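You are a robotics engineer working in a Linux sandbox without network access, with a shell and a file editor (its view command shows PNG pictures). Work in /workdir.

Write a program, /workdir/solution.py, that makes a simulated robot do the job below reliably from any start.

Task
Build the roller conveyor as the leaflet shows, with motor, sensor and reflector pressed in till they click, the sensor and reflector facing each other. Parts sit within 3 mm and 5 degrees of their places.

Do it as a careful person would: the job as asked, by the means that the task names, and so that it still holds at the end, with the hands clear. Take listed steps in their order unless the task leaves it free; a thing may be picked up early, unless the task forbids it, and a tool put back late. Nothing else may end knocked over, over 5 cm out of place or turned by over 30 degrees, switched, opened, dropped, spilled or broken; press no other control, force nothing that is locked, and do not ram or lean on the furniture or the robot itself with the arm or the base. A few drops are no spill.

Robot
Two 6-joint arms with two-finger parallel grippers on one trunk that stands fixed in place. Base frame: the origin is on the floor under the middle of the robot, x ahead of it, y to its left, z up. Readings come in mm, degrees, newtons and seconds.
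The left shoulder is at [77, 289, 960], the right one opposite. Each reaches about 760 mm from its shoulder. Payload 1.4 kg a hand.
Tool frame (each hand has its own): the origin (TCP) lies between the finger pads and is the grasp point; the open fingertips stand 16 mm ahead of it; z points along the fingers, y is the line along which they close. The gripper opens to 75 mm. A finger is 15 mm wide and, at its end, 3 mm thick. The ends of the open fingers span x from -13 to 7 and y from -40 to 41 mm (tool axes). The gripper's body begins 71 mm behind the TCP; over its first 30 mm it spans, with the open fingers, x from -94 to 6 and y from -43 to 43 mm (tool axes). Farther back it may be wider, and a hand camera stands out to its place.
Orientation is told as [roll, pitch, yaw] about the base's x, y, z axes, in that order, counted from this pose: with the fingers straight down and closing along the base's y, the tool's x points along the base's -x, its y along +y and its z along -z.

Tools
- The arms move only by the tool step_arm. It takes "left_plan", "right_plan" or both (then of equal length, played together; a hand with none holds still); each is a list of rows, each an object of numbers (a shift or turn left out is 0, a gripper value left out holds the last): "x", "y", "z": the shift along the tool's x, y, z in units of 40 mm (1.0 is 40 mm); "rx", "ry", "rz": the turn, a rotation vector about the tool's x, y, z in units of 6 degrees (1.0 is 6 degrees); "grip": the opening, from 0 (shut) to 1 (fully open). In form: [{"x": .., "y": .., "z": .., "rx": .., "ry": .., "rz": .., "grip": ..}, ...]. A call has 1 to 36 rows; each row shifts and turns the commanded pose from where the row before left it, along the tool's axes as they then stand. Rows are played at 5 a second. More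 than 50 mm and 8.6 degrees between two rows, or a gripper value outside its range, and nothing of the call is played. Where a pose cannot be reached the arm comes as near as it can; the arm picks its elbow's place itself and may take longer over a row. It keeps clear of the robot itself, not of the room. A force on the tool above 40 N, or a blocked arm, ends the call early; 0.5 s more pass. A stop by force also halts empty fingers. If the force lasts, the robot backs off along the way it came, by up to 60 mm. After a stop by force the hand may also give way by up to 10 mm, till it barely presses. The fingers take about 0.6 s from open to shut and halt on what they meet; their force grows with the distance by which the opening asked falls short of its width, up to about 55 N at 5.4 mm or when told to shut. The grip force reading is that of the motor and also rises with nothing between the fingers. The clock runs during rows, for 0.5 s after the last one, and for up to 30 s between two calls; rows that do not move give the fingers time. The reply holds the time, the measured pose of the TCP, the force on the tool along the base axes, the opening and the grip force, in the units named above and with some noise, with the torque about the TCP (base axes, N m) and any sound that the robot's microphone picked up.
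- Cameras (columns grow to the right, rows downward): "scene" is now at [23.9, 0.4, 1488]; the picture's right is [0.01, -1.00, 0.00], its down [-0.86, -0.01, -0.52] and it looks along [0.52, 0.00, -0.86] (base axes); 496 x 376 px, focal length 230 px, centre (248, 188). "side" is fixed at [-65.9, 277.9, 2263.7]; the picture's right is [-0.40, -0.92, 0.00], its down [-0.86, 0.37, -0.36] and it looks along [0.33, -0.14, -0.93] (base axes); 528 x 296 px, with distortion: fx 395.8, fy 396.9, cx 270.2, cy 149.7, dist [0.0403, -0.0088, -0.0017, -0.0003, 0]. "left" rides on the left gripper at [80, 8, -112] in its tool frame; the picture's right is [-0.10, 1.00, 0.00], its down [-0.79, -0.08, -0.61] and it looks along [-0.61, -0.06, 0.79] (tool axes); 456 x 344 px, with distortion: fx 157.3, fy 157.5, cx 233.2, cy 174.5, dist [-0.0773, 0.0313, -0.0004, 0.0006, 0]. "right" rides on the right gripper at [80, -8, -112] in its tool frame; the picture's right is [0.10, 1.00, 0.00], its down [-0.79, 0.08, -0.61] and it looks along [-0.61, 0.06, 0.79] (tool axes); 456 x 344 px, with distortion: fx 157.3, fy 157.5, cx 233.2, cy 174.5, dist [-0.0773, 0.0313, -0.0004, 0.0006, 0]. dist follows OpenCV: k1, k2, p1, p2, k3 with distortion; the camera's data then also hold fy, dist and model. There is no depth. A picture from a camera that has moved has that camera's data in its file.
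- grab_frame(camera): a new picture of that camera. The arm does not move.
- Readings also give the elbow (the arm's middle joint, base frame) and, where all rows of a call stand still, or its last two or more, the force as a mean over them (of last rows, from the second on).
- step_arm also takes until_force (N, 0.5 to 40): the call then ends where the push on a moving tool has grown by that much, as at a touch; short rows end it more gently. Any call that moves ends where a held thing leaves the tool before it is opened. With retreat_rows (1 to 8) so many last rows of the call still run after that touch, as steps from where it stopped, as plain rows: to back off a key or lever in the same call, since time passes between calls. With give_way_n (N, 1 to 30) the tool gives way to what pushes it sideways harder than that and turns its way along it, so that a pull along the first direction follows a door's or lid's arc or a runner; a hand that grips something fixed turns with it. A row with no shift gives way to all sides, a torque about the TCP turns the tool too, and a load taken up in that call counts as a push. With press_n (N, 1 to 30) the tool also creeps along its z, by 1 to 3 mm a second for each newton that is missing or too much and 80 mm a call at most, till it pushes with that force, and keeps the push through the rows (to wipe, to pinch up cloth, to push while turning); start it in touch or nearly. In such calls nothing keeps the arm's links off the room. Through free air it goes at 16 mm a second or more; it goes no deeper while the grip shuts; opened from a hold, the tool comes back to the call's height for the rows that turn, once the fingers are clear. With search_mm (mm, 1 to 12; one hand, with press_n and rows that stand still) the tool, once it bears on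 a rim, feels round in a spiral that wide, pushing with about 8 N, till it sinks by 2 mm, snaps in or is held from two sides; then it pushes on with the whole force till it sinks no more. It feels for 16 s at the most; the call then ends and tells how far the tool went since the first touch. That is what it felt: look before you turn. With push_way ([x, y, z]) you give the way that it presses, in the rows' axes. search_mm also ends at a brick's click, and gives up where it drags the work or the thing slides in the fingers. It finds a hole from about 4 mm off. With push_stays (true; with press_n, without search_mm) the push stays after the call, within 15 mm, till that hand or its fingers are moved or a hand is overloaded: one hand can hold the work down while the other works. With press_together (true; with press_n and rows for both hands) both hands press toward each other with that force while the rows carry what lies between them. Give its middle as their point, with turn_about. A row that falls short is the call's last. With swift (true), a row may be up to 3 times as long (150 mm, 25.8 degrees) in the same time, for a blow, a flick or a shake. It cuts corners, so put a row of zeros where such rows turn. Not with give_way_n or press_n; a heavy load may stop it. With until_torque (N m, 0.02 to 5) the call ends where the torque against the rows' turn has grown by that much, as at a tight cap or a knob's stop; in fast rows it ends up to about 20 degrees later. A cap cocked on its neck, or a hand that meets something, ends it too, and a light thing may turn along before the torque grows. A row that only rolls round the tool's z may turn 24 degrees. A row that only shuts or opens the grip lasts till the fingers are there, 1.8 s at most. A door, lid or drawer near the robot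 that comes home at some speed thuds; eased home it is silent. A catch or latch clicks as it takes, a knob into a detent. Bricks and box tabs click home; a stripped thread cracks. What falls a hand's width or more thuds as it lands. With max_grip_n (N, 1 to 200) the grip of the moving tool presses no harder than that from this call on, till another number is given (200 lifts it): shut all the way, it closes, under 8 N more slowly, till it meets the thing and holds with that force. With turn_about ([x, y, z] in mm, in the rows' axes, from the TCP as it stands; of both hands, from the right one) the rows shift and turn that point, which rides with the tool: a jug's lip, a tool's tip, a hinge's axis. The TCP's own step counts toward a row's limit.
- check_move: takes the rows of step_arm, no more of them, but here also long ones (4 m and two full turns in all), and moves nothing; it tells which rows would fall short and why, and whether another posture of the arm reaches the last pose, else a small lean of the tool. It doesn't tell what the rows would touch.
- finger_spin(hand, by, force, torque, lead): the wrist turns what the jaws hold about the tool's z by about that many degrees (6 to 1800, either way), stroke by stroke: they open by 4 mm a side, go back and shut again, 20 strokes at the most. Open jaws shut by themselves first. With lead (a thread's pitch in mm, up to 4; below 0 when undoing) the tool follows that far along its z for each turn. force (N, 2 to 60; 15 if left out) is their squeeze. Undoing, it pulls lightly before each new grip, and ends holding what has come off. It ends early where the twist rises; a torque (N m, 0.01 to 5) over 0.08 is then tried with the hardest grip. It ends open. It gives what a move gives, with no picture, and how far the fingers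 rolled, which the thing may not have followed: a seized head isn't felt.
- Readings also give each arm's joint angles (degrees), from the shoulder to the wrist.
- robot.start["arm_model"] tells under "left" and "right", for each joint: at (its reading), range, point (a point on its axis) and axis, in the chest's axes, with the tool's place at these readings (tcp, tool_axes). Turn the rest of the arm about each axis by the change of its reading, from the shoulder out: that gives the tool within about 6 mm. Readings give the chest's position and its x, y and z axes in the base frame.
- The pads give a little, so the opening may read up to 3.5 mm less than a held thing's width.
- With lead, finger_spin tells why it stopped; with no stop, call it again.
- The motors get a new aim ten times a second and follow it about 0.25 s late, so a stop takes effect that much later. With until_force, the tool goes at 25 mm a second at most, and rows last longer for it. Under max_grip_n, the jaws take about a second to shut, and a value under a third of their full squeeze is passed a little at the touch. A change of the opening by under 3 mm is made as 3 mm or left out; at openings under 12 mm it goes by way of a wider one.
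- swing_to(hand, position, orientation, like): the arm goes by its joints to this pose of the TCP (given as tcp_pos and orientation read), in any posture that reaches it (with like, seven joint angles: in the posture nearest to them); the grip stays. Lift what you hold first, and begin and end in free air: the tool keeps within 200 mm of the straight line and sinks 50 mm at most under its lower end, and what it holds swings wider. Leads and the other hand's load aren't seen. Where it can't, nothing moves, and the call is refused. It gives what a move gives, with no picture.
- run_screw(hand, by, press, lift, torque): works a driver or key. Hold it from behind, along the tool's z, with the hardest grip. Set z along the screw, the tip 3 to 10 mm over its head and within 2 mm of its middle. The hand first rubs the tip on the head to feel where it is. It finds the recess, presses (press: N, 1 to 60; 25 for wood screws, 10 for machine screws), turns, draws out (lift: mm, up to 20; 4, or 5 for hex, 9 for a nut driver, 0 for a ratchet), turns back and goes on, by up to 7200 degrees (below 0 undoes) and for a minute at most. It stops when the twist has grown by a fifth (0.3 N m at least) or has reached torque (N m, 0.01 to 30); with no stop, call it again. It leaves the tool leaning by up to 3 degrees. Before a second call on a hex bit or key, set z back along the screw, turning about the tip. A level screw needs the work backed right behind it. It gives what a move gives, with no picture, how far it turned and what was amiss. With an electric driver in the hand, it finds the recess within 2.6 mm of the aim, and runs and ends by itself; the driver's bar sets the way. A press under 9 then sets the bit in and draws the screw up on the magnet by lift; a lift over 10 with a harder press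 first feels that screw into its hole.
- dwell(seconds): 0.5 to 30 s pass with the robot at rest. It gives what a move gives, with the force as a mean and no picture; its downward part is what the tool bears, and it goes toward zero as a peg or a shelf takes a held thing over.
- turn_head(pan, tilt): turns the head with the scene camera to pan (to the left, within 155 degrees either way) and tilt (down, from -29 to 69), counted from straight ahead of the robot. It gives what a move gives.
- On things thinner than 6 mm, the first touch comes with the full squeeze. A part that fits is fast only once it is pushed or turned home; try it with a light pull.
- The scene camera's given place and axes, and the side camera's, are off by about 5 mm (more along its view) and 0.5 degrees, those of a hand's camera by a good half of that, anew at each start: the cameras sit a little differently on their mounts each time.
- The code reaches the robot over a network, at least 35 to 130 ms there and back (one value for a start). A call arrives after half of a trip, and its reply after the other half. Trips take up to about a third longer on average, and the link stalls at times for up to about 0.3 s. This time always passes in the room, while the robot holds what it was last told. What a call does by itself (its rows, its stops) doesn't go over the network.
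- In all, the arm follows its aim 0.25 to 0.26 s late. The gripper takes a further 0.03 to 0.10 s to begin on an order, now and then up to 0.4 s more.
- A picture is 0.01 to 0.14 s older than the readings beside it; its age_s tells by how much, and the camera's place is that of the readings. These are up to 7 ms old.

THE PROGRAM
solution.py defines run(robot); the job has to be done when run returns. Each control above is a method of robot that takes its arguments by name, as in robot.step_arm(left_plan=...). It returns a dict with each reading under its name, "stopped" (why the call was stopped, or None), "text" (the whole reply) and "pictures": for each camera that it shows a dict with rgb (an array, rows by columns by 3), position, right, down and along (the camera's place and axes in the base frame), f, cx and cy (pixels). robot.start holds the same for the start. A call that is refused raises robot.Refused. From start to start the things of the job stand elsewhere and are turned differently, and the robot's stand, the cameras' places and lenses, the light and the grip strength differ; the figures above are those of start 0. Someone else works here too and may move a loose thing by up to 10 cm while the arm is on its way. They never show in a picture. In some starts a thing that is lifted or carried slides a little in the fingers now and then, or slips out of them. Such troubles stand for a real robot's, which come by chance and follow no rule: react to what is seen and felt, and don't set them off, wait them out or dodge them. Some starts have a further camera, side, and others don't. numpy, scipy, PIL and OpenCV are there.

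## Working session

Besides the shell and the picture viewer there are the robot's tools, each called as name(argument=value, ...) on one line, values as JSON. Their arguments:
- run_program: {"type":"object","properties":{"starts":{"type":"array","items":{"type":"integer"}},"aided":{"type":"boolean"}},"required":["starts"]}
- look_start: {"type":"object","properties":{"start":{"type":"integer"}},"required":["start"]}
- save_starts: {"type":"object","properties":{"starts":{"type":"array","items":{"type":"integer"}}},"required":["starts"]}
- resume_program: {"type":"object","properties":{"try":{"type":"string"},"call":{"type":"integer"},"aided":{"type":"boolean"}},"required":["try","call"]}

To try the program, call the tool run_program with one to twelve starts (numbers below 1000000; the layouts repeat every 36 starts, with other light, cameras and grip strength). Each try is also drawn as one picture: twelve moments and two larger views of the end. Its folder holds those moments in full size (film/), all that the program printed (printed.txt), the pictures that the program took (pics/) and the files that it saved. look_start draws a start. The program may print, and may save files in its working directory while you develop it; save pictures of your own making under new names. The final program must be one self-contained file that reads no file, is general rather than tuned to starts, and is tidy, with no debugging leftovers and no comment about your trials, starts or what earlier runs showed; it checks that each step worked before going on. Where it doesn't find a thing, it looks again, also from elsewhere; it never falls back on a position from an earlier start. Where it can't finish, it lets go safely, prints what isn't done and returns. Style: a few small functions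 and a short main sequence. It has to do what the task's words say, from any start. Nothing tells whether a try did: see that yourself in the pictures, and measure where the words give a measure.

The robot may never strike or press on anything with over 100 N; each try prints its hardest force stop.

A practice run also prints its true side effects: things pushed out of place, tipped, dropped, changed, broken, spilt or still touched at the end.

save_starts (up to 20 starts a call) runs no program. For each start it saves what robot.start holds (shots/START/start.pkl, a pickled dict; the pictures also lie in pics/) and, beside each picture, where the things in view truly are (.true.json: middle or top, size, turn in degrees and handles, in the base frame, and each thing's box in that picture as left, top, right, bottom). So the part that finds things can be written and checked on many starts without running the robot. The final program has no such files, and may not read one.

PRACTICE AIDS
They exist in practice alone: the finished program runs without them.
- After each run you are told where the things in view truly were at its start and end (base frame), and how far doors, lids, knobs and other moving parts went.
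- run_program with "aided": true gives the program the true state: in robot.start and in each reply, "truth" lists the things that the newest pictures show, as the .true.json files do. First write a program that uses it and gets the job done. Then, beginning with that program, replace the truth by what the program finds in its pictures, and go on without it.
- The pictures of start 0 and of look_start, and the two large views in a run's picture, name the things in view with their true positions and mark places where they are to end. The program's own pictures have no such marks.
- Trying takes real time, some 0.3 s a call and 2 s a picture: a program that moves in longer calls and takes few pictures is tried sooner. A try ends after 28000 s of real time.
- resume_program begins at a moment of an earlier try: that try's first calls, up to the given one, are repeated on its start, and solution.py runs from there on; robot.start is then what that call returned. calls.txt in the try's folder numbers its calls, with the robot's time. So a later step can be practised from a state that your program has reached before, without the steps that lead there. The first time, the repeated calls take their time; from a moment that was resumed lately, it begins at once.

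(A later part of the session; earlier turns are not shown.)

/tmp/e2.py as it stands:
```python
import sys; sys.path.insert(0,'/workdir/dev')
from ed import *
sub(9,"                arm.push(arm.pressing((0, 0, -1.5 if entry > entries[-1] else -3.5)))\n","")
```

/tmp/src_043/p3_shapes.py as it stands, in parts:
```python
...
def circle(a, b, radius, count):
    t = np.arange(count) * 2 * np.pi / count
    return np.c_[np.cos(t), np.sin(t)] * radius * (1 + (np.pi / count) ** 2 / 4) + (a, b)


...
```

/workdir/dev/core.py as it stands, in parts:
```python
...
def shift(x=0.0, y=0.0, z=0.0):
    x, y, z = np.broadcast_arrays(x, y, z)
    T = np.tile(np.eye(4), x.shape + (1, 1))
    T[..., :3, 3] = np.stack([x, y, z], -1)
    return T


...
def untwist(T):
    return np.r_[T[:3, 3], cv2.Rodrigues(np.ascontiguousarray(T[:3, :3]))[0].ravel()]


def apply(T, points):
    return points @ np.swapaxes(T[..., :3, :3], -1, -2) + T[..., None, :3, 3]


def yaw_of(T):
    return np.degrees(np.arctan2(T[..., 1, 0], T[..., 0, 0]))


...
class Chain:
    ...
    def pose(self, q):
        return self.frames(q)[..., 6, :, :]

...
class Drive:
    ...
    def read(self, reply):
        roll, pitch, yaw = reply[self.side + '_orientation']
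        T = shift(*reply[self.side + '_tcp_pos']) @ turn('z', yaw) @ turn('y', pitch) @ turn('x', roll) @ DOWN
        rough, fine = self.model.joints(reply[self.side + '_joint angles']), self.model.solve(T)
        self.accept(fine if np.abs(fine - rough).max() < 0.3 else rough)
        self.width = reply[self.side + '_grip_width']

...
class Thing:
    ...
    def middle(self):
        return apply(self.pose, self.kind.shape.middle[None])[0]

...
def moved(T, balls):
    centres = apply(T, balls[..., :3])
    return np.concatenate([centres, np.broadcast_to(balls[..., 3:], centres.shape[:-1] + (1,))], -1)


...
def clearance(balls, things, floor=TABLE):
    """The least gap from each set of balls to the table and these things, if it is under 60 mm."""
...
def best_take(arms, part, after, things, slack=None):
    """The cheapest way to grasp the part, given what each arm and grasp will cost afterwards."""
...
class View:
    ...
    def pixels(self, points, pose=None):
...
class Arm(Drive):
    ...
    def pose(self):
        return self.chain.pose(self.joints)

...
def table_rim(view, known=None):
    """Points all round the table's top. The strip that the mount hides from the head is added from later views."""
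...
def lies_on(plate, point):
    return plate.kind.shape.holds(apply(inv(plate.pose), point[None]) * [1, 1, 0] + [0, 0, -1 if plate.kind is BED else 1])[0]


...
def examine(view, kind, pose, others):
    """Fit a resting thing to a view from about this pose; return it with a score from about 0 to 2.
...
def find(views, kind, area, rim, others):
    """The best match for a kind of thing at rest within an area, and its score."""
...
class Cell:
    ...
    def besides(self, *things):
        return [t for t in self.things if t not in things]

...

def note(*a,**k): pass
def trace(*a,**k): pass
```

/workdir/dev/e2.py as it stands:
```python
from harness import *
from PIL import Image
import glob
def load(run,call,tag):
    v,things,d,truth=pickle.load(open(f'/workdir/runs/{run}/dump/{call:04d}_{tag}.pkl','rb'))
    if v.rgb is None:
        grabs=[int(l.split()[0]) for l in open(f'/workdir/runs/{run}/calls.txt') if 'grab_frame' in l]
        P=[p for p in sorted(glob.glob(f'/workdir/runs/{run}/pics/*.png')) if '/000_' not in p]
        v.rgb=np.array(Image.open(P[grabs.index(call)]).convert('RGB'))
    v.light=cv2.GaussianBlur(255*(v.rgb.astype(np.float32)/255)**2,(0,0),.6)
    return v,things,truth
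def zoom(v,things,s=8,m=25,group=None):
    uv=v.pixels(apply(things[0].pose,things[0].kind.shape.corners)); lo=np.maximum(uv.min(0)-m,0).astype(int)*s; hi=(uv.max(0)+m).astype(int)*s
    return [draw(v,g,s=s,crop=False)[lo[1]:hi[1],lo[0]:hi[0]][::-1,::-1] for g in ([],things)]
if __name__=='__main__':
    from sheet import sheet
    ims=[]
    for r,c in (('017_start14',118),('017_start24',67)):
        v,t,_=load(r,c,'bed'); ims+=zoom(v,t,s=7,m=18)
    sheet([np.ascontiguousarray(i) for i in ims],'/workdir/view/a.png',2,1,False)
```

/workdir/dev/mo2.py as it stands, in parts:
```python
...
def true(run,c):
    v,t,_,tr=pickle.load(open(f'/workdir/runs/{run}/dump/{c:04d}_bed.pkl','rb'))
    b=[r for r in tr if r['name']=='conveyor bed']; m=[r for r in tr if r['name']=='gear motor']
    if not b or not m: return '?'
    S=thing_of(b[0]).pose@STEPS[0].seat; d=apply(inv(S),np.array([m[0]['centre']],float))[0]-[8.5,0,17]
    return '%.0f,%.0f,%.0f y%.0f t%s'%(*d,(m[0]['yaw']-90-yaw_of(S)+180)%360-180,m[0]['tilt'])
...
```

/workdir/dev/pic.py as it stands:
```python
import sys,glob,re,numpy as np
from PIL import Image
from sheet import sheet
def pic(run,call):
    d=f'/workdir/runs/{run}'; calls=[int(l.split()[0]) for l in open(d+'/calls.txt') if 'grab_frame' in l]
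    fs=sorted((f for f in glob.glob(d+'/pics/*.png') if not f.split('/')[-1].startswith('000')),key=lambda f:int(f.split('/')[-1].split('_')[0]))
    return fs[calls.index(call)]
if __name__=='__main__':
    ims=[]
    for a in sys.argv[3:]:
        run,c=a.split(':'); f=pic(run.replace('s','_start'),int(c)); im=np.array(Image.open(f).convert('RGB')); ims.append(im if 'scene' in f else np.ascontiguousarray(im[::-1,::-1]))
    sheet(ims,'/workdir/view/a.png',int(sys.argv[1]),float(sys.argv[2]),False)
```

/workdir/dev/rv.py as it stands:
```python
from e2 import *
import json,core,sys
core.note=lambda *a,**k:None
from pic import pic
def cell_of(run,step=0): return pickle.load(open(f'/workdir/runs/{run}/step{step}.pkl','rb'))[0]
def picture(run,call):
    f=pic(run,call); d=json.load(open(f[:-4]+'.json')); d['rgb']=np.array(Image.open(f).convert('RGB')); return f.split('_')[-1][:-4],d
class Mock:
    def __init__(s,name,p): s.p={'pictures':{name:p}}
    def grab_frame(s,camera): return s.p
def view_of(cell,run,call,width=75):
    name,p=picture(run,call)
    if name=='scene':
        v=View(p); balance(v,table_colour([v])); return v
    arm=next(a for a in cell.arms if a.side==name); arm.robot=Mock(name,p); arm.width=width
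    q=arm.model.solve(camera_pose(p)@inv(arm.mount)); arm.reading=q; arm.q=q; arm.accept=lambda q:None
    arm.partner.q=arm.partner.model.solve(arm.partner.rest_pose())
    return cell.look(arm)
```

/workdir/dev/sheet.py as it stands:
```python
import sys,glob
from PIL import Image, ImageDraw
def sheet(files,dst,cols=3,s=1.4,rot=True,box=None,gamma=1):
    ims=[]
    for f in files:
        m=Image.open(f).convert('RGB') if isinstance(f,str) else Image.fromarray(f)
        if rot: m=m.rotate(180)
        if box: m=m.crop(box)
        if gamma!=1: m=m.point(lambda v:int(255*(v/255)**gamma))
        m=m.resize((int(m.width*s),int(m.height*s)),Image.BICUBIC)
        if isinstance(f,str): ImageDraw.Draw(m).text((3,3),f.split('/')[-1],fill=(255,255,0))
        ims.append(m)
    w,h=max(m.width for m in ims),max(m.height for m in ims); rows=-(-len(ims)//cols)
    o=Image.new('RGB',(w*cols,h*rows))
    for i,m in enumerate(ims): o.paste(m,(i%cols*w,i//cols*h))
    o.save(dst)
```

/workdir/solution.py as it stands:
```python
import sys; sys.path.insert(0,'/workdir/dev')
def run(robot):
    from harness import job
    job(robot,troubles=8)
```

```bash
cd /workdir/dev; cat > lf3.py <<'EOF'
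from rv import *
import glob
for d in sorted(glob.glob('../runs/043_start*')+glob.glob('../runs/042_start*')+glob.glob('../runs/036_start*')):
    run=d.split('/')[-1]; cell=cell_of(run); leaf=[t for t in cell.things if t.kind.name=='leaflet']
    gaps=[float(clearance(moved(t.pose,t.kind.balls),leaf,0)) for t in cell.things if t.kind.name=='steel roller']
    print(run[-3:],round(min(gaps,default=99)),end='; ')
run='043_start178'; cell=cell_of(run); v=view_of(cell,run,4); cell.things=[t for t in cell.things if t.kind.name!='steel roller']
others=list(cell.things)
for i in range(5):
    t,s=find([v],ROLLER,WORK_AREA,cell.rim,others); print(t.middle.round(),round(s,2)); others.append(t)
EOF
timeout 500 python3 lf3.py
```

```text
112 60; 134 60; 138 60; 144 60; 145 60; 147 60; 149 60; 150 32; 151 60; 152 60; 154 60; 155 60; 166 60; 167 60; 168 60; 169 60; 170 60; 171 60; 172 60; 173 60; 174 60; 175 41; 176 60; 177 60; 178 11; 179 57; 180 60; 181 60; 182 23; 183 60; 184 60; 185 60; 186 27; 187 60; 188 60; 189 60; [ 376. -492.  751.] 0.9
[ 251. -293.  751.] 0.76
[ 498. -504.  751.] 0.75
[ 617. -119.  751.] 0.78
[ 342. -243.  759.] 0.58
```

```bash
cd /workdir/dev; cat > lf4.py <<'EOF'
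from rv import *
from sheet import sheet
run='043_start178'; cell=cell_of(run,7); ims=[]
for c in (4,508,594):
    v=view_of(cell,run,c); im=np.ascontiguousarray(np.clip(v.rgb,0,255).astype(np.uint8)); im=cv2.resize(im,None,fx=2,fy=2)
    for t in cell.things:
        if t.kind.name in ('leaflet','steel roller') :
            P=apply(t.pose,t.kind.shape.points); P=P[apply(inv(v.pose),P)[:,2]>10]
            for u in v.pixels(P): 
                if abs(u).max()<2000: cv2.circle(im,(int(u[0]*2+1),int(u[1]*2+1)),1,(255,0,0) if t.kind.name=='leaflet' else (0,255,0),-1)
    ims.append(im if c==4 else np.ascontiguousarray(im[::-1,::-1]))
sheet(ims[:2],'/workdir/view/a.png',2,1.0,False)
print([t.pose[:3,3] for t in cell.things if t.kind.name=='leaflet'])
EOF
python3 lf4.py; grep -n "def leaflet_shape" -A14 ../src/p3_shapes.py
```

```text
[array([638.51019996,  -4.2129176 , 743.61301906])]
139:def leaflet_shape():
140-    face = np.array([(0, 0), (265, 135), (264, 137), (-1, 2)])
141-    return Shape([Solid('paper', face, -210, 210, axis=1)], step=12)
142-
143-
144-def grasps(width, points, pitches, spins=(0, 180), facing=np.eye(4)):
145-    """Tool poses on a part, with the pads' middle at these (x, z), each with its width and its cost."""
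146-    return [(facing @ shift(x, 0, z) @ turn('z', spin) @ turn('y', pitch) @ DOWN @ shift(z=-PAD), width,
147-             extra + (min(abs(pitch), 45) / 30) ** 2)
148-            for x, z, extra in points for spin in spins for pitch in pitches]
149-
150-
151-def sideways(width, height, points, sides=(-90, 90)):
152-    """Grasps on the top and the bottom of a part that has fallen on its side."""
153-    return [g for side in sides for g in grasps(width, points, PITCHES, facing=shift(z=height) @ turn('x', side))]
```

View /workdir/view/a.png

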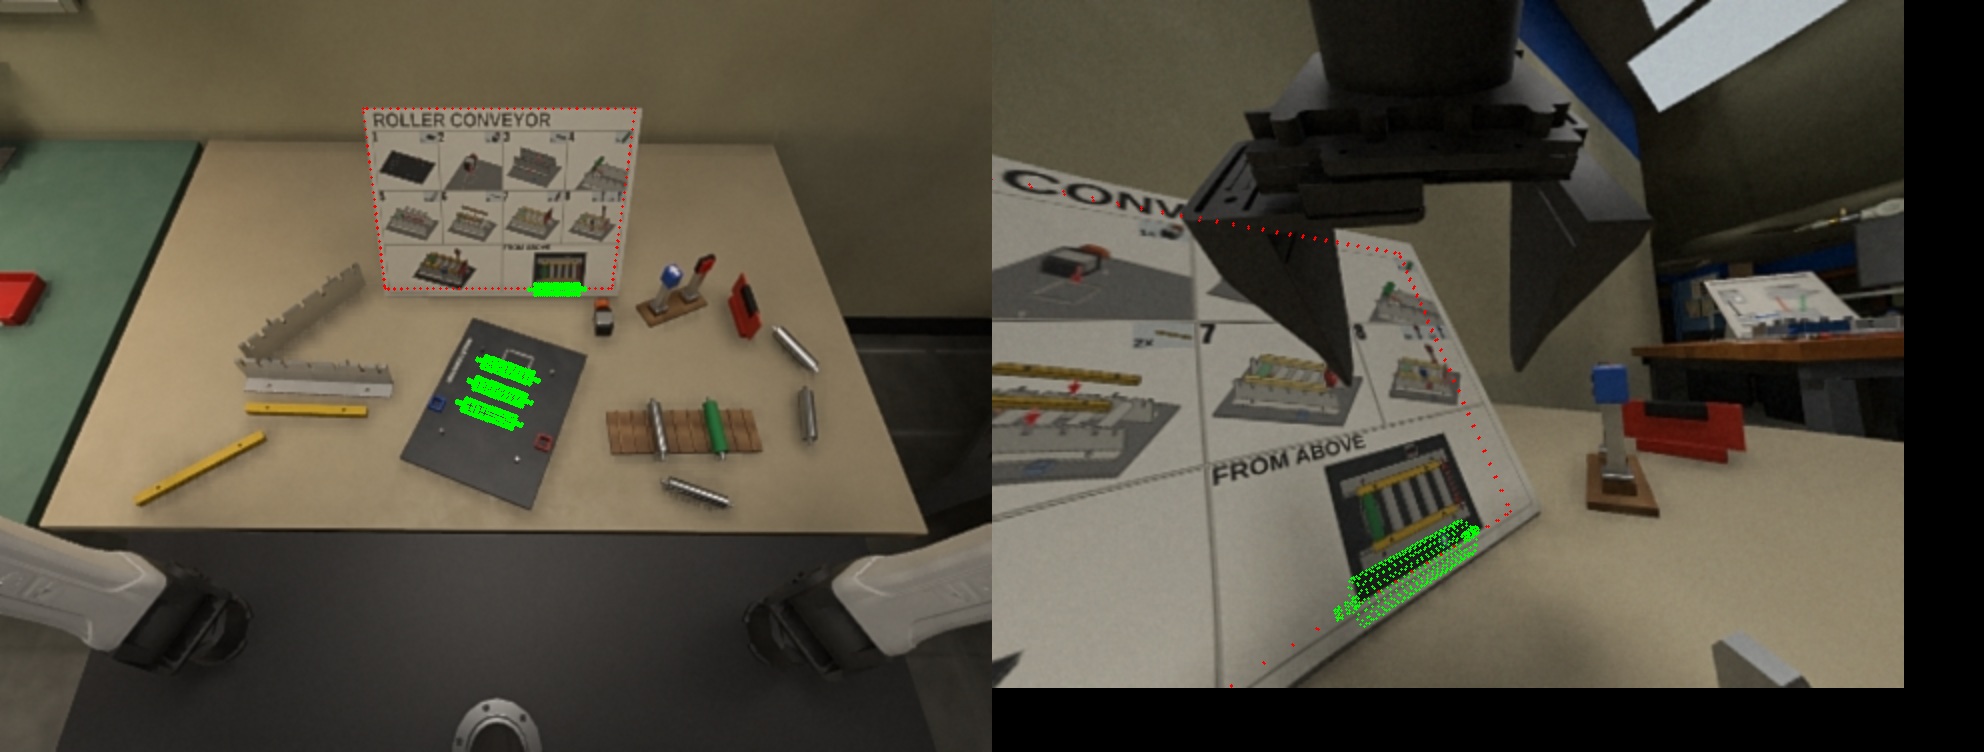

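```bash
cd /workdir/dev; python3 - <<'EOF'
import json,glob
f=sorted(glob.glob('../shots/*/pics/*scene.true.json'))[0]
d=json.load(open(f)); print([t.get('name') for t in (d if isinstance(d,list) else d.get('things',[]))])
EOF
cat > lf5.py <<'EOF'
from rv import *
import glob
from sheet import sheet
ims=[]
for d in sorted(glob.glob('../runs/043_start*')+glob.glob('../runs/042_start*')):
    run=d.split('/')[-1]; cell=cell_of(run); v=view_of(cell,run,4); rim=table_rim(v); others=[cell.things[0],cell.bed]
    t,s=find([v],LEAFLET,WORK_AREA,rim,others)
    row=[examine(v,LEAFLET,t.pose@shift(x),others) for x in (-30,-24,-18,-12,-6,0,8)]
    print(run[-3:],t.pose[:3,3].round(),round(s,2),' '.join(f'{(inv(t.pose)@r[0].pose)[0,3]:.0f}:{r[1]:.2f}' for r in row))
    im=cv2.resize(np.clip(v.rgb,0,255).astype(np.uint8),None,fx=2,fy=2)
    U=v.pixels(apply(t.pose,t.kind.shape.points))*2+1
    for u in U[::2]: cv2.circle(im,(int(u[0]),int(u[1])),1,(255,0,0),-1)
    c=U.mean(0).astype(int); im=np.pad(im,((200,200),(200,200),(0,0)))
    ims.append(np.ascontiguousarray(im[c[1]+200-125:c[1]+200+115,c[0]+200-165:c[0]+200+165]))
sheet(ims,'/workdir/view/a.png',6,1.0,False)
EOF
timeout 550 python3 lf5.py
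```

```text
['conveyor bed', 'side frame', 'guide rail', 'side frame', 'guide rail', 'drive roller', 'steel roller', 'steel roller', 'steel roller', 'steel roller', 'end stop', 'gear motor', 'light sensor', 'reflector', 'roller cradle', 'post stand']
166 [616. 123. 742.] 1.01 -20:0.67 -8:0.95 -7:0.91 -6:0.98 -1:1.00 0:1.01 1:1.01
167 [699.  85. 742.] 1.0 -7:0.94 -5:0.93 -3:0.93 -2:0.95 -1:0.98 -1:1.00 1:1.00
168 [710. 119. 743.] 1.04 -8:0.77 -2:0.93 -1:1.00 -0:1.03 1:1.03 2:1.02 3:1.02
169 [677. -37. 744.] 0.99 -19:0.73 -6:0.95 -4:0.94 -3:0.94 -2:0.98 -1:1.00 2:0.99
170 [581. 113. 742.] 0.95 -14:0.81 -12:0.85 -11:0.85 -10:0.86 -6:0.81 -1:0.93 0:0.95
171 [674. 103. 740.] 1.06 -9:0.92 -6:0.99 -5:1.02 -3:1.04 -2:1.05 -1:1.05 -0:1.05
172 [706.  57. 743.] 0.96 -10:0.90 -8:0.89 -4:0.88 -3:0.90 -2:0.93 -1:0.96 1:0.95
173 [614.  61. 740.] 0.95 -12:0.80 -4:0.92 -3:0.94 -1:0.95 -0:0.95 1:0.97 3:1.00
174 [542.  59. 743.] 1.0 -23:0.67 -5:0.89 -4:0.91 -1:0.98 -0:1.00 0:1.00 1:1.00
175 [720.  10. 742.] 1.0 -13:0.89 -12:0.91 -11:0.91 -10:0.90 -7:0.86 -4:0.91 -0:0.97
176 [625. 215. 740.] 1.03 -16:0.97 -11:0.90 -9:0.92 -8:0.92 -5:0.99 -5:1.01 -3:1.00
177 [657. 117. 742.] 0.93 -17:0.74 -5:0.82 -1:0.92 -0:0.92 0:0.92 1:0.92 2:0.91
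178 [639.  -4. 744.] 0.92 -28:0.78 -18:0.84 -13:0.73 -9:0.76 -2:0.91 -1:0.92 1:0.92
179 [680. -46. 740.] 1.04 -9:0.96 -8:0.97 -6:1.00 -5:1.02 -3:1.03 -2:1.04 -0:1.04
180 [639.  27. 742.] 0.92 -18:0.79 -14:0.80 -12:0.80 -7:0.75 -3:0.87 -2:0.88 -0:0.91
181 [575.  84. 742.] 0.95 -24:0.75 -13:0.83 -12:0.82 -10:0.80 -3:0.79 -1:0.91 -0:0.94
182 [629.  36. 745.] 1.05 -20:0.65 -4:0.91 -3:1.04 -1:1.04 1:1.03 4:1.03 7:1.03
183 [641. -64. 742.] 0.98 -18:0.80 -11:0.88 -9:0.85 -3:0.98 -2:0.99 -1:0.99 0:0.98
184 [734. 138. 743.] 0.91 -21:0.71 -13:0.77 -12:0.81 -9:0.84 -3:0.84 -1:0.91 2:0.90
185 [611. -54. 742.] 0.98 -16:0.74 -5:0.89 -5:0.91 -5:0.97 -4:0.98 -0:0.98 4:1.01
186 [571. 121. 738.] 1.04 -9:1.00 -6:1.01 -5:1.01 -4:1.02 -2:1.03 -1:1.03 -1:1.03
187 [681. 129. 743.] 0.99 -10:0.89 -6:0.93 -4:0.94 -3:0.94 -2:0.95 -1:0.97 1:0.99
188 [632. 132. 740.] 1.1 -9:0.95 -6:1.06 -4:1.07 -3:1.08 -2:1.09 -1:1.10 -0:1.10
189 [600.  93. 743.] 0.95 -10:0.93 -7:0.93 -6:0.92 -5:0.92 -3:0.95 -2:0.95 0:0.95
```

View /workdir/view/a.png

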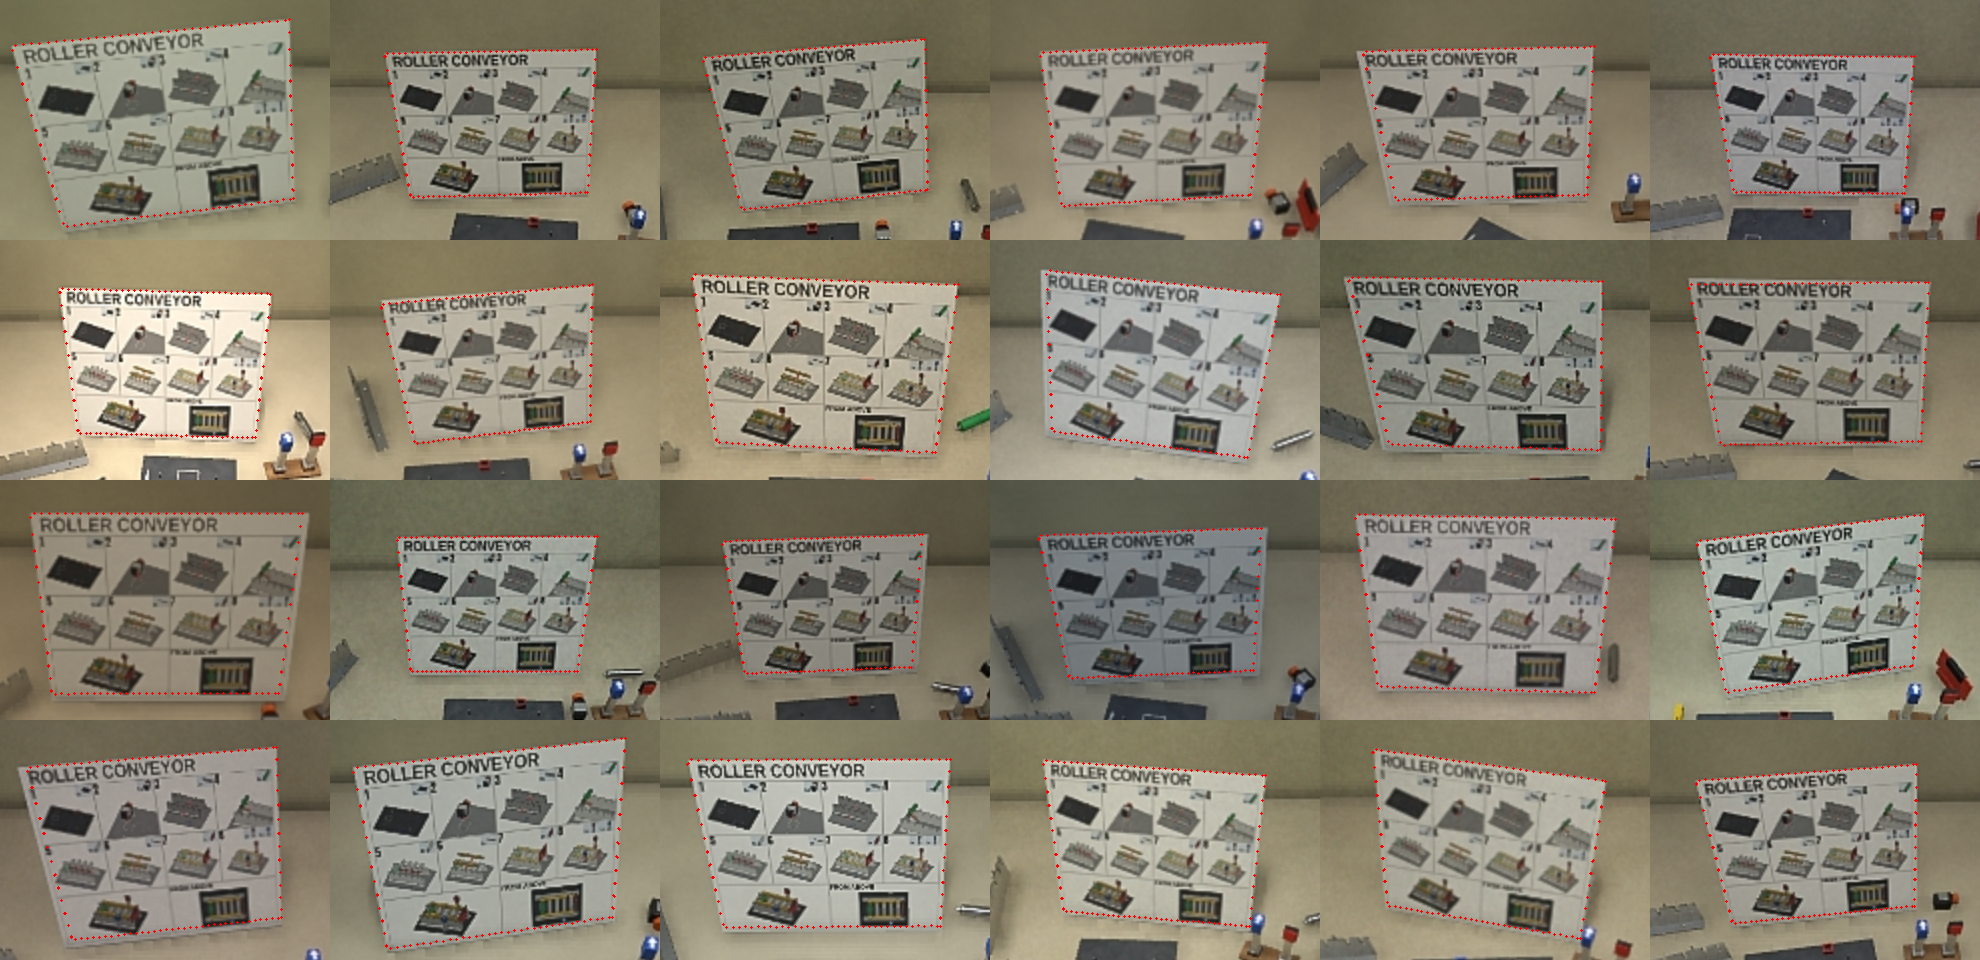

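```bash
cd /workdir/dev; cat > build.py <<'EOF'
import glob,sys,re
src='\n\n\n'.join(open(f).read().strip('\n') for f in sorted(glob.glob('/workdir/src/p*.py')))+'\n'
open('/workdir/dev/core.py','w').write(src+'\n\ndef note(*a,**k): pass\ndef trace(*a,**k): pass\n')
final=''.join(l for l in src.splitlines(True) if not l.rstrip().endswith('#dbg'))
open('/workdir/dev/final.py','w').write(re.sub(r'\n{4,}','\n\n\n',final))
EOF
./E <<'EOF'
sub(7,"0.3 * (clearance(balls, leaflets, 0) < 10)","0.3 * (clearance(balls, leaflets, 0) < 18)")
EOF
cat > lint.py <<'EOF'
import ast,re,collections
s=open('final.py').read(); t=ast.parse(s)
names=collections.Counter(re.findall(r'[A-Za-z_]\w*',s))
defs=[]
for n in ast.walk(t):
    if isinstance(n,(ast.FunctionDef,ast.ClassDef)): defs.append(n.name)
    if isinstance(n,ast.Attribute) and isinstance(n.ctx,ast.Store): defs.append(n.attr)
for n in t.body:
    if isinstance(n,ast.Assign):
        for x in n.targets: defs+= [y.id for y in ast.walk(x) if isinstance(y,ast.Name) and isinstance(y.ctx,ast.Store)]
    if isinstance(n,(ast.Import,ast.ImportFrom)): defs+=[(a.asname or a.name).split('.')[0] for a in n.names]
print('unused:',[d for d in set(defs) if names[d]<2])
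loads={n.attr for n in ast.walk(t) if isinstance(n,ast.Attribute) and isinstance(n.ctx,ast.Load)}
print('attrs never read:',{n.attr for n in ast.walk(t) if isinstance(n,ast.Attribute) and isinstance(n.ctx,ast.Store)}-loads)
for f in ast.walk(t):
    if isinstance(f,ast.FunctionDef):
        st={n.id for n in ast.walk(f) if isinstance(n,ast.Name) and isinstance(n.ctx,ast.Store)}|{a.arg for a in f.args.args}
        ld={n.id for n in ast.walk(f) if isinstance(n,ast.Name) and isinstance(n.ctx,ast.Load)}
        if st-ld-{'_','self'}: print(f.name,st-ld-{'_','self'})
print('long',[(i+1,len(l)) for i,l in enumerate(s.split('\n')) if len(l)>140], 'lines',s.count('\n'))
print([l for l in s.split('\n') if re.search(r'\b(note|trace|dbg|truth|pickle|open\(|TODO|trial|earlier run)',l)])
EOF
python3 lint.py; sed -n 1,75p final.py; grep -n -B3 -A2 "^# -----" final.py | head -90
```

```text
unused: ['run']
attrs never read: set()
long [] lines 2317
[]
"""Build the roller conveyor of the leaflet with two arms and their hand cameras."""
import contextlib
import copy
import functools
import itertools
import re
from collections import namedtuple

import cv2
import numpy as np
from numpy.linalg import inv, norm

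cv2.setNumThreads(1)

TABLE = 740.0
DOWN = np.diag([-1.0, 1.0, -1.0, 1.0])     # tool axes with the fingers straight down


class Trouble(Exception):
    """A step did not work."""


# ---------------------------------------------------------------- poses (4 x 4, mm and degrees)

def shift(x=0.0, y=0.0, z=0.0):
    x, y, z = np.broadcast_arrays(x, y, z)
    T = np.tile(np.eye(4), x.shape + (1, 1))
    T[..., :3, 3] = np.stack([x, y, z], -1)
    return T


def turn(axis, degrees):
    a = np.radians(degrees)
    i, j = ('xyz'.index(axis) + 1) % 3, ('xyz'.index(axis) + 2) % 3
    T = np.tile(np.eye(4), np.shape(a) + (1, 1))
    T[..., i, i] = T[..., j, j] = np.cos(a)
    T[..., j, i], T[..., i, j] = np.sin(a), -np.sin(a)
    return T


def flat(x, y, z, yaw):
    return shift(x, y, z) @ turn('z', yaw)


def twist(v):
    """The pose of a small motion: shift in mm, rotation vector in radians."""
    T = shift(*v[:3])
    T[:3, :3] = cv2.Rodrigues(np.array(v[3:], float))[0]
    return T


def untwist(T):
    return np.r_[T[:3, 3], cv2.Rodrigues(np.ascontiguousarray(T[:3, :3]))[0].ravel()]


def apply(T, points):
    return points @ np.swapaxes(T[..., :3, :3], -1, -2) + T[..., None, :3, 3]


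def yaw_of(T):
    return np.degrees(np.arctan2(T[..., 1, 0], T[..., 0, 0]))


def gap(A, B):
    """How far apart two poses are, in mm and in degrees."""
    d = untwist(inv(A) @ B)
    return norm(d[:3]), np.degrees(norm(d[3:]))


# ---------------------------------------------------------------- the arms

class Chain:
    """Kinematics of one arm. Joints count alike for both arms, from the upright reference posture."""

    REFERENCE = np.array([0, 0, 90, 90, 90, 0.0])
20-    """A step did not work."""
21-
22-
23:# ---------------------------------------------------------------- poses (4 x 4, mm and degrees)
24-
25-def shift(x=0.0, y=0.0, z=0.0):
--
67-    return norm(d[:3]), np.degrees(norm(d[3:]))
68-
69-
70:# ---------------------------------------------------------------- the arms
71-
72-class Chain:
--
248-            self.bias = np.clip(self.bias + 0.4 * went * (ahead - lead - self.bias), ahead - 1.4 * band, ahead + 1.4 * band)
249-
250-
251:# ---------------------------------------------------------------- shapes of the things
252-
253-class Solid:
--
534-        return apply(self.pose, points[np.linspace(0, len(points) - 1, count).astype(int)])
535-
536-
537:# ---------------------------------------------------------------- where a hand can go
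538-
539-Bulk = namedtuple('Bulk', 'bulk')
--
638-    return cost.reshape(poses.shape[:-2])
639-
640-
641:# ---------------------------------------------------------------- which grasp takes a part to its place
642-
643-REGRASP, HAND_OVER = 6.0, 30.0                   # the costs of setting a part down again and of passing it to the other hand
--
763-        return poses[best[1]], best[2]
764-
765-
766:# ---------------------------------------------------------------- fitting shapes to the edges in pictures
767-
768-def camera_pose(picture):
--
907-    return Fit(frame @ state @ inv(frame), sum(m.weights.sum() for m in matches) / (size + 1e-9), size, information)
908-
909-
910:# ---------------------------------------------------------------- an arm with its camera
911-
912-def finger_edges(opening):
--
1132-    return poses[best[1]], best[0]
1133-
1134-
1135:# ---------------------------------------------------------------- calibration on the bed
1136-
1137-ERROR_MEANS = np.r_[np.zeros(7), -0.25, -0.2, -0.6, -1.2, np.zeros(9), -3, 0, -0.014, 0]
--
1206-    return len(sightings) > 3
1207-
1208-
1209:# ---------------------------------------------------------------- finding things on the table
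1210-
1211-COLOURS = {      # lightness and its spread, redness and greenness (all as against the table's), and how telling it is
--
1469-    return best > 0
1470-
1471-
1472:# ---------------------------------------------------------------- keeping track of the table
1473-
1474-STOCK = {BED: 1, LEAFLET: 1, RAIL: 2, CRADLE: 1, STAND: 1, STOP: 1, SENSOR: 1, REFLECTOR: 1, FRAME: 2,
--
1696-    raise Trouble("the hands' cameras do not find the bed")
1697-
1698-
1699:# ---------------------------------------------------------------- handling the parts
1700-
1701-Step = namedtuple('Step', 'kind seat entries tilt')      # entries: the heights over its seat at which a part may catch
```

```bash
cd /workdir; grep -E "cradle|STEP|take |TROUBLE" runs/043_start186/notes.txt | grep -vE "twins|spot|room" | cut -c1-130 | head -50; grep END runs/043_start186/notes.txt | tr '|' '\n' | tail -8
```

```text
4 6s find cradle 0.80 1.24 [306.7 -196.8 744.5]
67 160s STEP 0 motor
94 216s refresh cradle 0.93 1.13 3.95 off [-10.6 -5.0 0.2]
100 231s take motor 16.99 right 230 50.00
123 303s take motor 12.45 right 91 75.00
150 387s take motor 2.01 left 8 52.00
186 461s STEP 1 side frame
189 468s take side frame 0.28 left 6 26.00
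252 554s STEP 2 side frame
257 570s take side frame 0.51 left 55 26.00
268 588s TROUBLE the left arm was held up
289 643s refresh cradle 0.86 1.16 0.49 off [-10.9 -5.0 0.3]
294 657s take side frame 0.24 left 15 26.00
330 718s STEP 3 drive roller
335 744s refresh cradle 0.73 1.11 3.23 off [-8.5 -5.9 0.6]
335 744s take drive roller 0.02 left 6 42.00
379 830s STEP 4 steel roller
384 849s take steel roller 1.03 right 26 42.00
437 943s STEP 5 steel roller
442 964s refresh cradle 0.82 1.19 3.34 off [-10.9 -5.1 -0.1]
442 964s take steel roller 6.74 right 24 56.00
444 973s refresh cradle 0.86 1.18 2.52 off [-9.5 -4.0 -0.6]
507 1065s STEP 6 steel roller
512 1086s take steel roller 5.26 right 22 52.00
560 1169s STEP 7 steel roller
563 1180s take steel roller 10.62 right 27 36.00
655 1349s STEP 8 guide rail
659 1360s take guide rail 1.20 left 6 34.00
692 1412s STEP 9 guide rail
697 1428s take guide rail 1.32 left 86 34.00
730 1484s STEP 10 end stop
735 1499s refresh cradle 0.73 1.15 84.89 off [-10.0 -6.0 0.9]
735 1499s take end stop 0.19 right 5 31.00
738 1504s refresh cradle 0.93 1.07 0.54 off [-10.0 -5.9 0.7]
796 1592s STEP 11 sensor
799 1599s take sensor 0.93 right 7 40.00
832 1665s STEP 12 reflector
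835 1673s take reflector 3.04 right 91 32.00
838 1681s refresh cradle 0.77 1.15 4.04 off [-12.0 -6.7 -1.0]
 roller 1.1,-2.0,-0.3 y0 t15 
 roller 1.1,-1.6,-0.3 y0 t15 
 roller 1.1,-1.2,-0.3 y0 t15 
 e rail 1.4,0.1,-0.4 y0 t0 
 e rail 1.6,-1.0,-0.4 y0 t0 
 d stop 1.1,-1.3,-0.6 y0 t0 
 sensor 1.1,0.4,-0.3 y0 t0 
 lector -0.1,0.4,-0.3 y0 t0
```

```bash
cd /workdir; awk '$1>=507 && $1<=600' runs/043_start186/notes.txt | grep -vE "twins|spot|view| bed |nudge" | cut -c1-150 | head -50; grep "grab_frame" runs/043_start186/calls.txt | awk '$1>=440 && $1<=600 {print $1, $NF}' | tr '\n' ' ' | cut -c1-1500
```

```text
507 1065s slots 1.85 [-1.00 -1.27 -1.05] true [-1.76 -2.40 -1.96] dist 183
507 1065s STEP 6 steel roller
512 1086s refresh steel roller 1.00 0.68 0.67 off [-8.7 -5.3 -0.7]
512 1086s room [5.26] [steel roller]
512 1086s take steel roller 5.26 right 22 52.00
515 1093s refresh steel roller 1.00 0.68 1.36 off [-8.9 -6.3 -0.4]
515 1093s refresh sensor 0.78 0.33 1.03 off [-5.5 -0.8 -0.5]
517 1096s close 30 0.62 71.84 [-0.5 0.7 -0.7 -0.2 0.0 0.4]
517 1096s close 30 0.56 145.53 [-0.2 0.6 -0.6 0.0 0.1 0.2]
519 1098s close 0 0.66 65.76 [-0.1 0.8 -0.0 -0.0 0.0 -0.0]
519 1098s close 0 0.58 211.36 [-0.1 0.2 -0.0 -0.0 0.1 -0.1]
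520 1100s gripped 20.50 22 [0.5 0.3 0.7 -0.1 0.0 0.2]
522 1102s load 0.66 0 [-0.1 0.2 -0.2 -0.0 0.8 0.1] 20.50
524 1113s watch 5.52 322.10 81.17
528 1122s load 0.72 0 [-0.3 -0.0 0.2 0.0 -0.4 -0.1] 20.50
528 1122s both [-1.7 -0.4 44.1 -1.1 0.7 0.3] true [41.1 -2.6 88.7] err [-1.2 0.9 0.4]
528 1122s easiest [0.1 0.1]
532 1127s aimed [0.7 0.1 1.1 -0.6 0.3 -0.1] [0.2 0.3 1.0] 2
533 1129s dipped 30.30 [1.9 -1.6 21.7 -0.0 -7.8 0.2]
534 1130s leant [-2.3 1.4 22.7 0.3 -8.3 -0.0]
535 1136s leant [-1.6 -0.7 13.1 -0.2 -0.4 -0.1]
540 1139s aimed [0.8 1.0 2.7 0.2 0.4 0.4] [0.2 0.3 1.0] 2
541 1141s dipped 15 [-1.2 -1.2 11.3 -0.3 -0.4 -0.3]
547 1147s centre [-1.1 0.0] [-0.7 -0.2] 0.66
549 1147s load 0.66 0 [-0.5 -0.1 0.6 -0.0 0.6 -0.0] 20.50
549 1147s both [-0.6 -0.5 -0.5 -0.1 0.2 -0.4] true [41.1 -1.6 44.7] err [-1.0 0.9 -0.2]
549 1147s seated 0.16 0.46 -0.46 -0.24
554 1153s check True 0.66 0 [-0.5 -1.4 -0.5 -0.0 -0.2 -0.8] true [41.1 -1.6 44.7] err [-0.1 1.0 -0.2]
560 1169s slots 1.44 [-0.95 -1.44 -1.26 -1.35] true [-1.76 -2.40 -1.96 -1.57] dist 195
560 1169s STEP 7 steel roller
563 1180s refresh steel roller 1.00 0.96 5.45 off [-10.4 -7.1 -0.1]
563 1180s room [10.62] [steel roller]
563 1180s take steel roller 10.62 right 27 36.00
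569 1210s refresh steel roller 1.00 1.07 3.42 off [-10.6 -3.8 -0.2]
571 1214s close 30 0.61 78.58 [-0.3 -0.1 -0.4 -0.0 -0.1 0.4]
571 1214s close 30 0.69 127.36 [-0.2 0.0 -0.1 -0.0 -0.1 0.2]
574 1218s close 0 0.66 87.40 [-0.1 0.8 -0.1 -0.1 -0.0 0.1]
574 1218s close 0 0.67 214.17 [0.0 0.2 -0.4 -0.1 -0.1 0.1]
575 1219s gripped 20.80 22 [-0.3 -0.4 -0.2 -0.6 -0.0 0.2]
577 1222s load 0.76 0 [-0.5 0.0 -0.9 -0.0 0.5 0.1] 20.80
579 1234s watch 1.84 257.11 83.84
583 1242s load 0.60 0 [0.2 -0.2 -0.1 0.0 -0.8 -0.2] 20.80
583 1242s both [0.7 15.6 42.4 -0.7 -0.8 0.5] true [80.1 -0.2 89.7] err [-0.4 0.9 0.4]
583 1242s easiest [0.6 0.0]
591 1249s aimed [1.0 1.0 1.5 0.2 -0.4 0.2] [0.3 0.2 1.0] 4
592 1251s dipped 30.30 [2.1 6.3 22.3 -0.6 -6.7 2.4]
593 1254s leant [-2.5 6.2 19.8 -0.1 -7.6 2.6]
594 1260s leant [-2.2 3.2 13.7 -0.3 -0.1 -0.0]
599 1263s aimed [0.8 1.0 2.8 0.2 0.3 0.2] [0.3 0.2 1.0] 2
600 1265s dipped 15 [-1.6 2.9 11.4 -0.2 -0.2 -0.1]
442 grab_frame 444 grab_frame 447 grab_frame 452 grab_frame 456 grab_frame 461 grab_frame 462 grab_frame 464 grab_frame 466 grab_frame 468 grab_frame 470 grab_frame 472 grab_frame 474 grab_frame 478 grab_frame 480 grab_frame 482 grab_frame 484 grab_frame 486 grab_frame 488 grab_frame 490 grab_frame 493 grab_frame 494 grab_frame 495 grab_frame 496 grab_frame 500 grab_frame 501 grab_frame 507 grab_frame 512 grab_frame 515 grab_frame 517 grab_frame 519 grab_frame 522 grab_frame 527 grab_frame 528 grab_frame 530 grab_frame 532 grab_frame 536 grab_frame 538 grab_frame 540 grab_frame 542 grab_frame 546 grab_frame 547 grab_frame 548 grab_frame 549 grab_frame 553 grab_frame 554 grab_frame 560 grab_frame 563 grab_frame 569 grab_frame 571 grab_frame 574 grab_frame 577 grab_frame 582 grab_frame 583 grab_frame 585 grab_frame 587 grab_frame 589 grab_frame 591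 grab_frame 595 grab_frame 597 grab_frame 599 grab_frame 
```

```bash
cd /workdir; awk '$1>=437 && $1<=462' runs/043_start186/notes.txt | grep -vE "twins|spot|view| bed " | cut -c1-150 | head -30; cd dev; python3 pic.py 4 1.0 043s186:4 043s186:442 043s186:444 043s186:447 043s186:452 043s186:456 043s186:512 043s186:735
```

```text
437 943s slots 1.61 [-0.80 -1.49] true [-1.76 -2.40] dist 172
437 943s STEP 5 steel roller
442 964s refresh steel roller 0.88 0.48 7.90 off [-8.3 -8.8 -1.8]
442 964s refresh cradle 0.82 1.19 3.34 off [-10.9 -5.1 -0.1]
442 964s refresh stand 0.81 1.10 1.35 off [-10.4 -4.9 -0.2]
442 964s refresh end stop 1.00 1.02 1.26 off [-9.6 -4.5 -0.0]
442 964s room [6.74] [steel roller]
442 964s take steel roller 6.74 right 24 56.00
444 973s refresh steel roller 0.88 0.61 9.53 off [-9.3 -3.6 -0.1]
444 973s refresh cradle 0.86 1.18 2.52 off [-9.5 -4.0 -0.6]
444 973s refresh sensor 0.83 0.69 3.31 off [-6.3 -0.8 -0.5]
446 978s nudge [3.7 1.3 1.2] [0.1 -0.2 0.0] [0.00 -0.39 0.00 -0.64 0.49 0.00]
447 978s close 30 0.72 75.48 [0.1 -2.1 0.6 0.0 -0.0 0.4]
447 978s close 30 0.58 147.63 [-0.6 -1.5 1.1 -0.0 -0.0 0.7]
449 982s nudge [4.4 -0.6 -0.2] [-0.1 -0.5 -0.0] [0.00 0.00 -0.00 -1.04 -0.18 0.00]
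450 983s nudge [-5.6 1.3 -0.9] [0.1 0.4 0.0] [0.00 0.00 0.00 1.34 0.36 0.00]
451 985s nudge [-5.5 0.1 -0.9] [-0.0 0.4 0.0] [0.00 0.00 0.00 1.31 0.00 0.14]
452 985s close 0 0.81 76.92 [2.1 -0.2 -0.4 0.0 0.2 0.6]
452 985s close 0 0.61 226.25 [-0.2 -0.1 0.5 0.0 0.0 0.4]
453 987s nudge [-2.7 0.3 -0.4] [0.0 0.1 0.1] [0.00 0.00 0.00 0.65 0.00 -0.11]
454 988s gripped 20.50 22 [-4.3 -1.1 -2.5 -0.4 0.4 0.6]
456 991s load 0.71 0 [0.2 0.1 1.8 0.0 -0.1 0.0] 20.50
458 1002s watch 4.50 321.89 70.95
462 1010s load 0.78 0 [0.6 0.1 -0.1 -0.0 -0.4 0.1] 20.50
462 1010s both [-3.6 7.0 47.5 -0.6 0.2 0.0] true [2.2 -4.9 92.7] err [-1.2 1.5 0.3]
462 1010s easiest [0.1 0.1]
```

View /workdir/view/a.png

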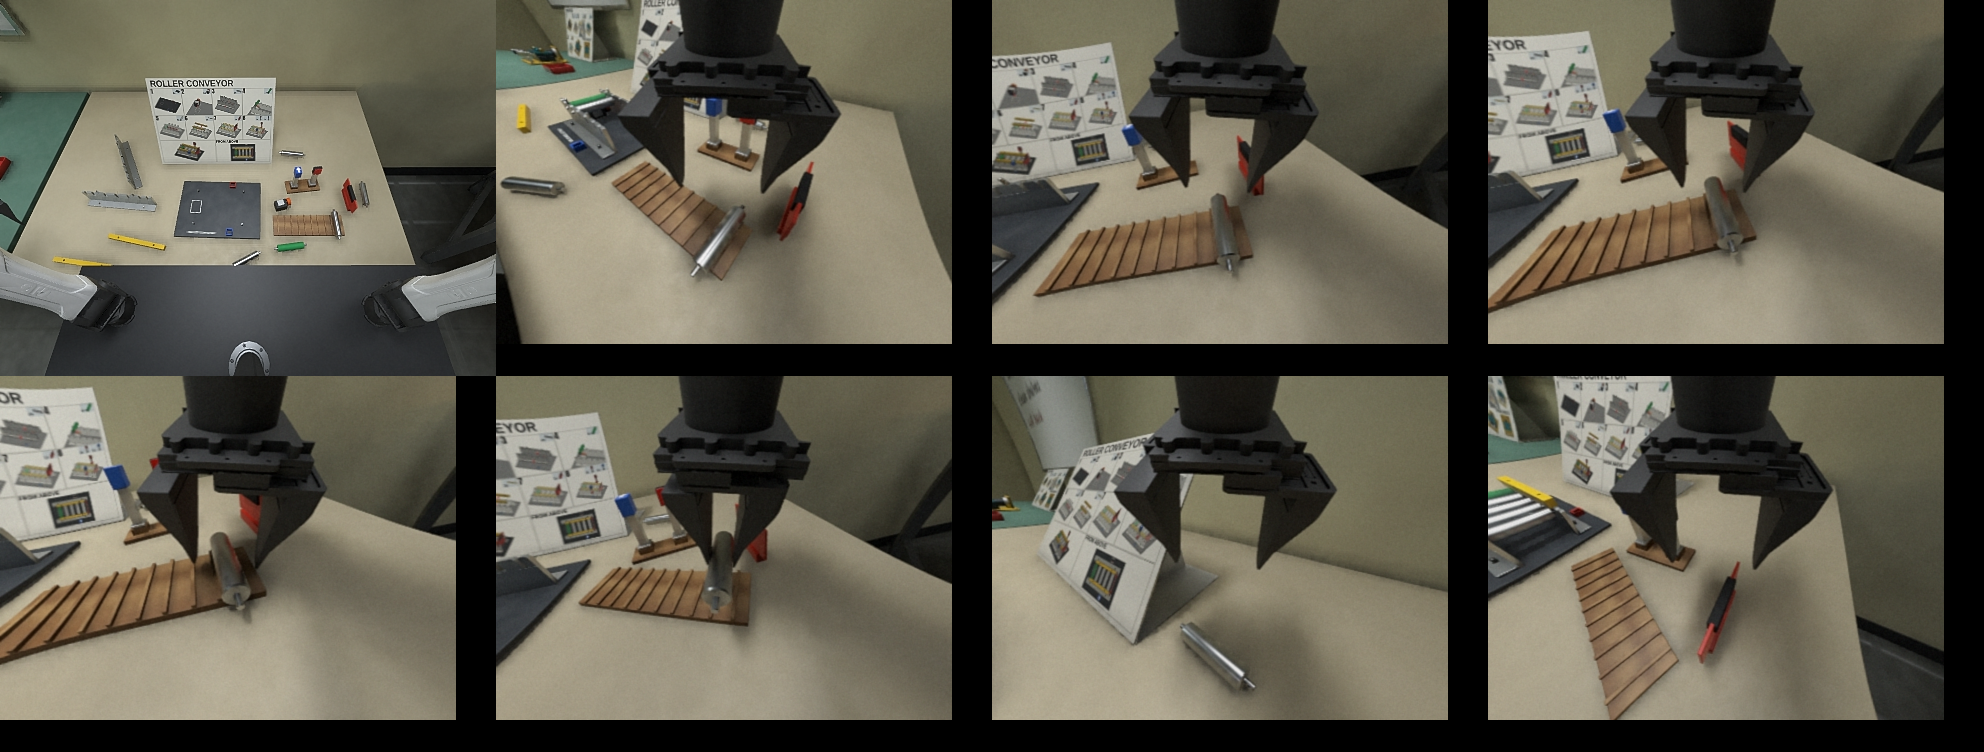

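```bash
cd /workdir; grep -n "SKEWS\b" src/p3_shapes.py | head -2; grep -n "^LEANS\|^GIVE_FAR" src/p3_shapes.py; grep -n "def give" -A8 src/p3_shapes.py; for d in runs/04[23]_start* runs/03[56]_start*; do awk -v d=$d '$3=="refresh" && ($4=="cradle"||$4=="stand") && $6>0.6 && $7>18 {print d, $0}' $d/notes.txt; done | cut -c1-120 | head -30
```

```text
193:LEANS, SKEWS = [0, -10, 10, -20, 20, -30, 30], [0, -15, 15, -30, 30]
194:GIVE_FAR = give(LEANS + [-38, 38], SKEWS + [-45, 45])
193:LEANS, SKEWS = [0, -10, 10, -20, 20, -30, 30], [0, -15, 15, -30, 30]
194:GIVE_FAR = give(LEANS + [-38, 38], SKEWS + [-45, 45])
156:def give(leans, skews=(0,), lean_cost=1.0):
157-    """Leans and skews of the hand which a part follows as the fingers shut, cheapest first, with their cost."""
158-    return sorted([(lean, skew, lean_cost * (lean / 12) ** 2 + (skew / 12) ** 2 + bool(lean or skew))
159-                   for lean in leans for skew in skews], key=lambda option: option[2])
160-
161-
162-def tipped(degrees, half_width):
163-    """A part's pose on one of its long bottom edges, from which it falls flat, and the cost of that."""
164-    edge = shift(y=-np.sign(degrees) * half_width)
runs/042_start171 487 952s refresh cradle 0.77 0.88 57.11 off [-8.6 13.0 -0.7]
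runs/043_start186 735 1499s refresh cradle 0.73 1.15 84.89 off [-10.0 -6.0 0.9]
runs/035_start114 834 1731s refresh cradle 0.89 1.13 26.95 off [2.8 -21.4 -0.6]
```

```bash
cd /workdir/dev; ./E <<'EOF'
sub(4,"""    np.add.at(drawbacks, part.failed, 3)
""","""    np.add.at(drawbacks, part.failed, 3)
    cradled = any(t.kind is CRADLE and lies_on(t, part.middle) for t in things)
    askew = (kind.widths > 50) / 80 + cradled / 45      # gripped askew, a long part jams and a roller turns its cradle
""")
sub(4,"""penalty + (kind.widths > 50) * (skew / 9) ** 2      # a long part jams askew
""","""penalty + askew * skew ** 2
""")
EOF
cat > cr1.py <<'EOF'
from rv import *
import glob
for d in sorted(glob.glob('../runs/043_start*')+glob.glob('../runs/042_start*')):
    run=d.split('/')[-1]
    try: cell=cell_of(run,4)
    except Exception as e: continue
    out=[]
    cr=[t for t in cell.things if t.kind.name=='cradle']
    for t in cell.things:
        if t.kind.name in('steel roller',) and not t.fitted and cr and lies_on(cr[0],t.middle):
            t.kind=ROLLER
            for u in cell.things:
                if u.kind.name=='cradle': u.kind=CRADLE
            k=best_take(cell.arms,t,(0,0),cell.besides(t))
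            if k.tool is None: out.append('inf'); continue
            a=untwist(inv(t.pose@ROLLER.grips[k.grasp])@k.tool); R=(k.tool@inv(t.pose@ROLLER.grips[k.grasp]))
            out.append(f'{k.cost:.1f}/{yaw_of(R):.0f}')
    print(run[-3:],*out,end='; ',flush=True)
EOF
timeout 550 python3 cr1.py; python3 lint.py
```

```text
166; 167 4.2/-0; 168 3.6/0; 169; 170 6.8/-0 6.2/0; 171; 172 7.4/-0 7.2/0; 173 3.3/-0; 174; 175 4.6/-0; 176 3.7/-0 3.9/-0; 177; 178; 179 3.8/-0; 180 4.9/0; 181; 182 3.4/0; 183; 184 3.6/-0 3.0/-0 3.8/-0; 185 3.9/0; 186 4.3/0; 187; 188 6.0/0; 189 3.2/-0 3.2/0; unused: ['run']
attrs never read: set()
long [] lines 2319
[]
```

```bash
cd /workdir; cp dev/final.py solution.py; mkdir -p /tmp/src_044; cp src/*.py dev/final.py /tmp/src_044/; python3 -c "import solution; print('ok')"
```

```text
ok
```

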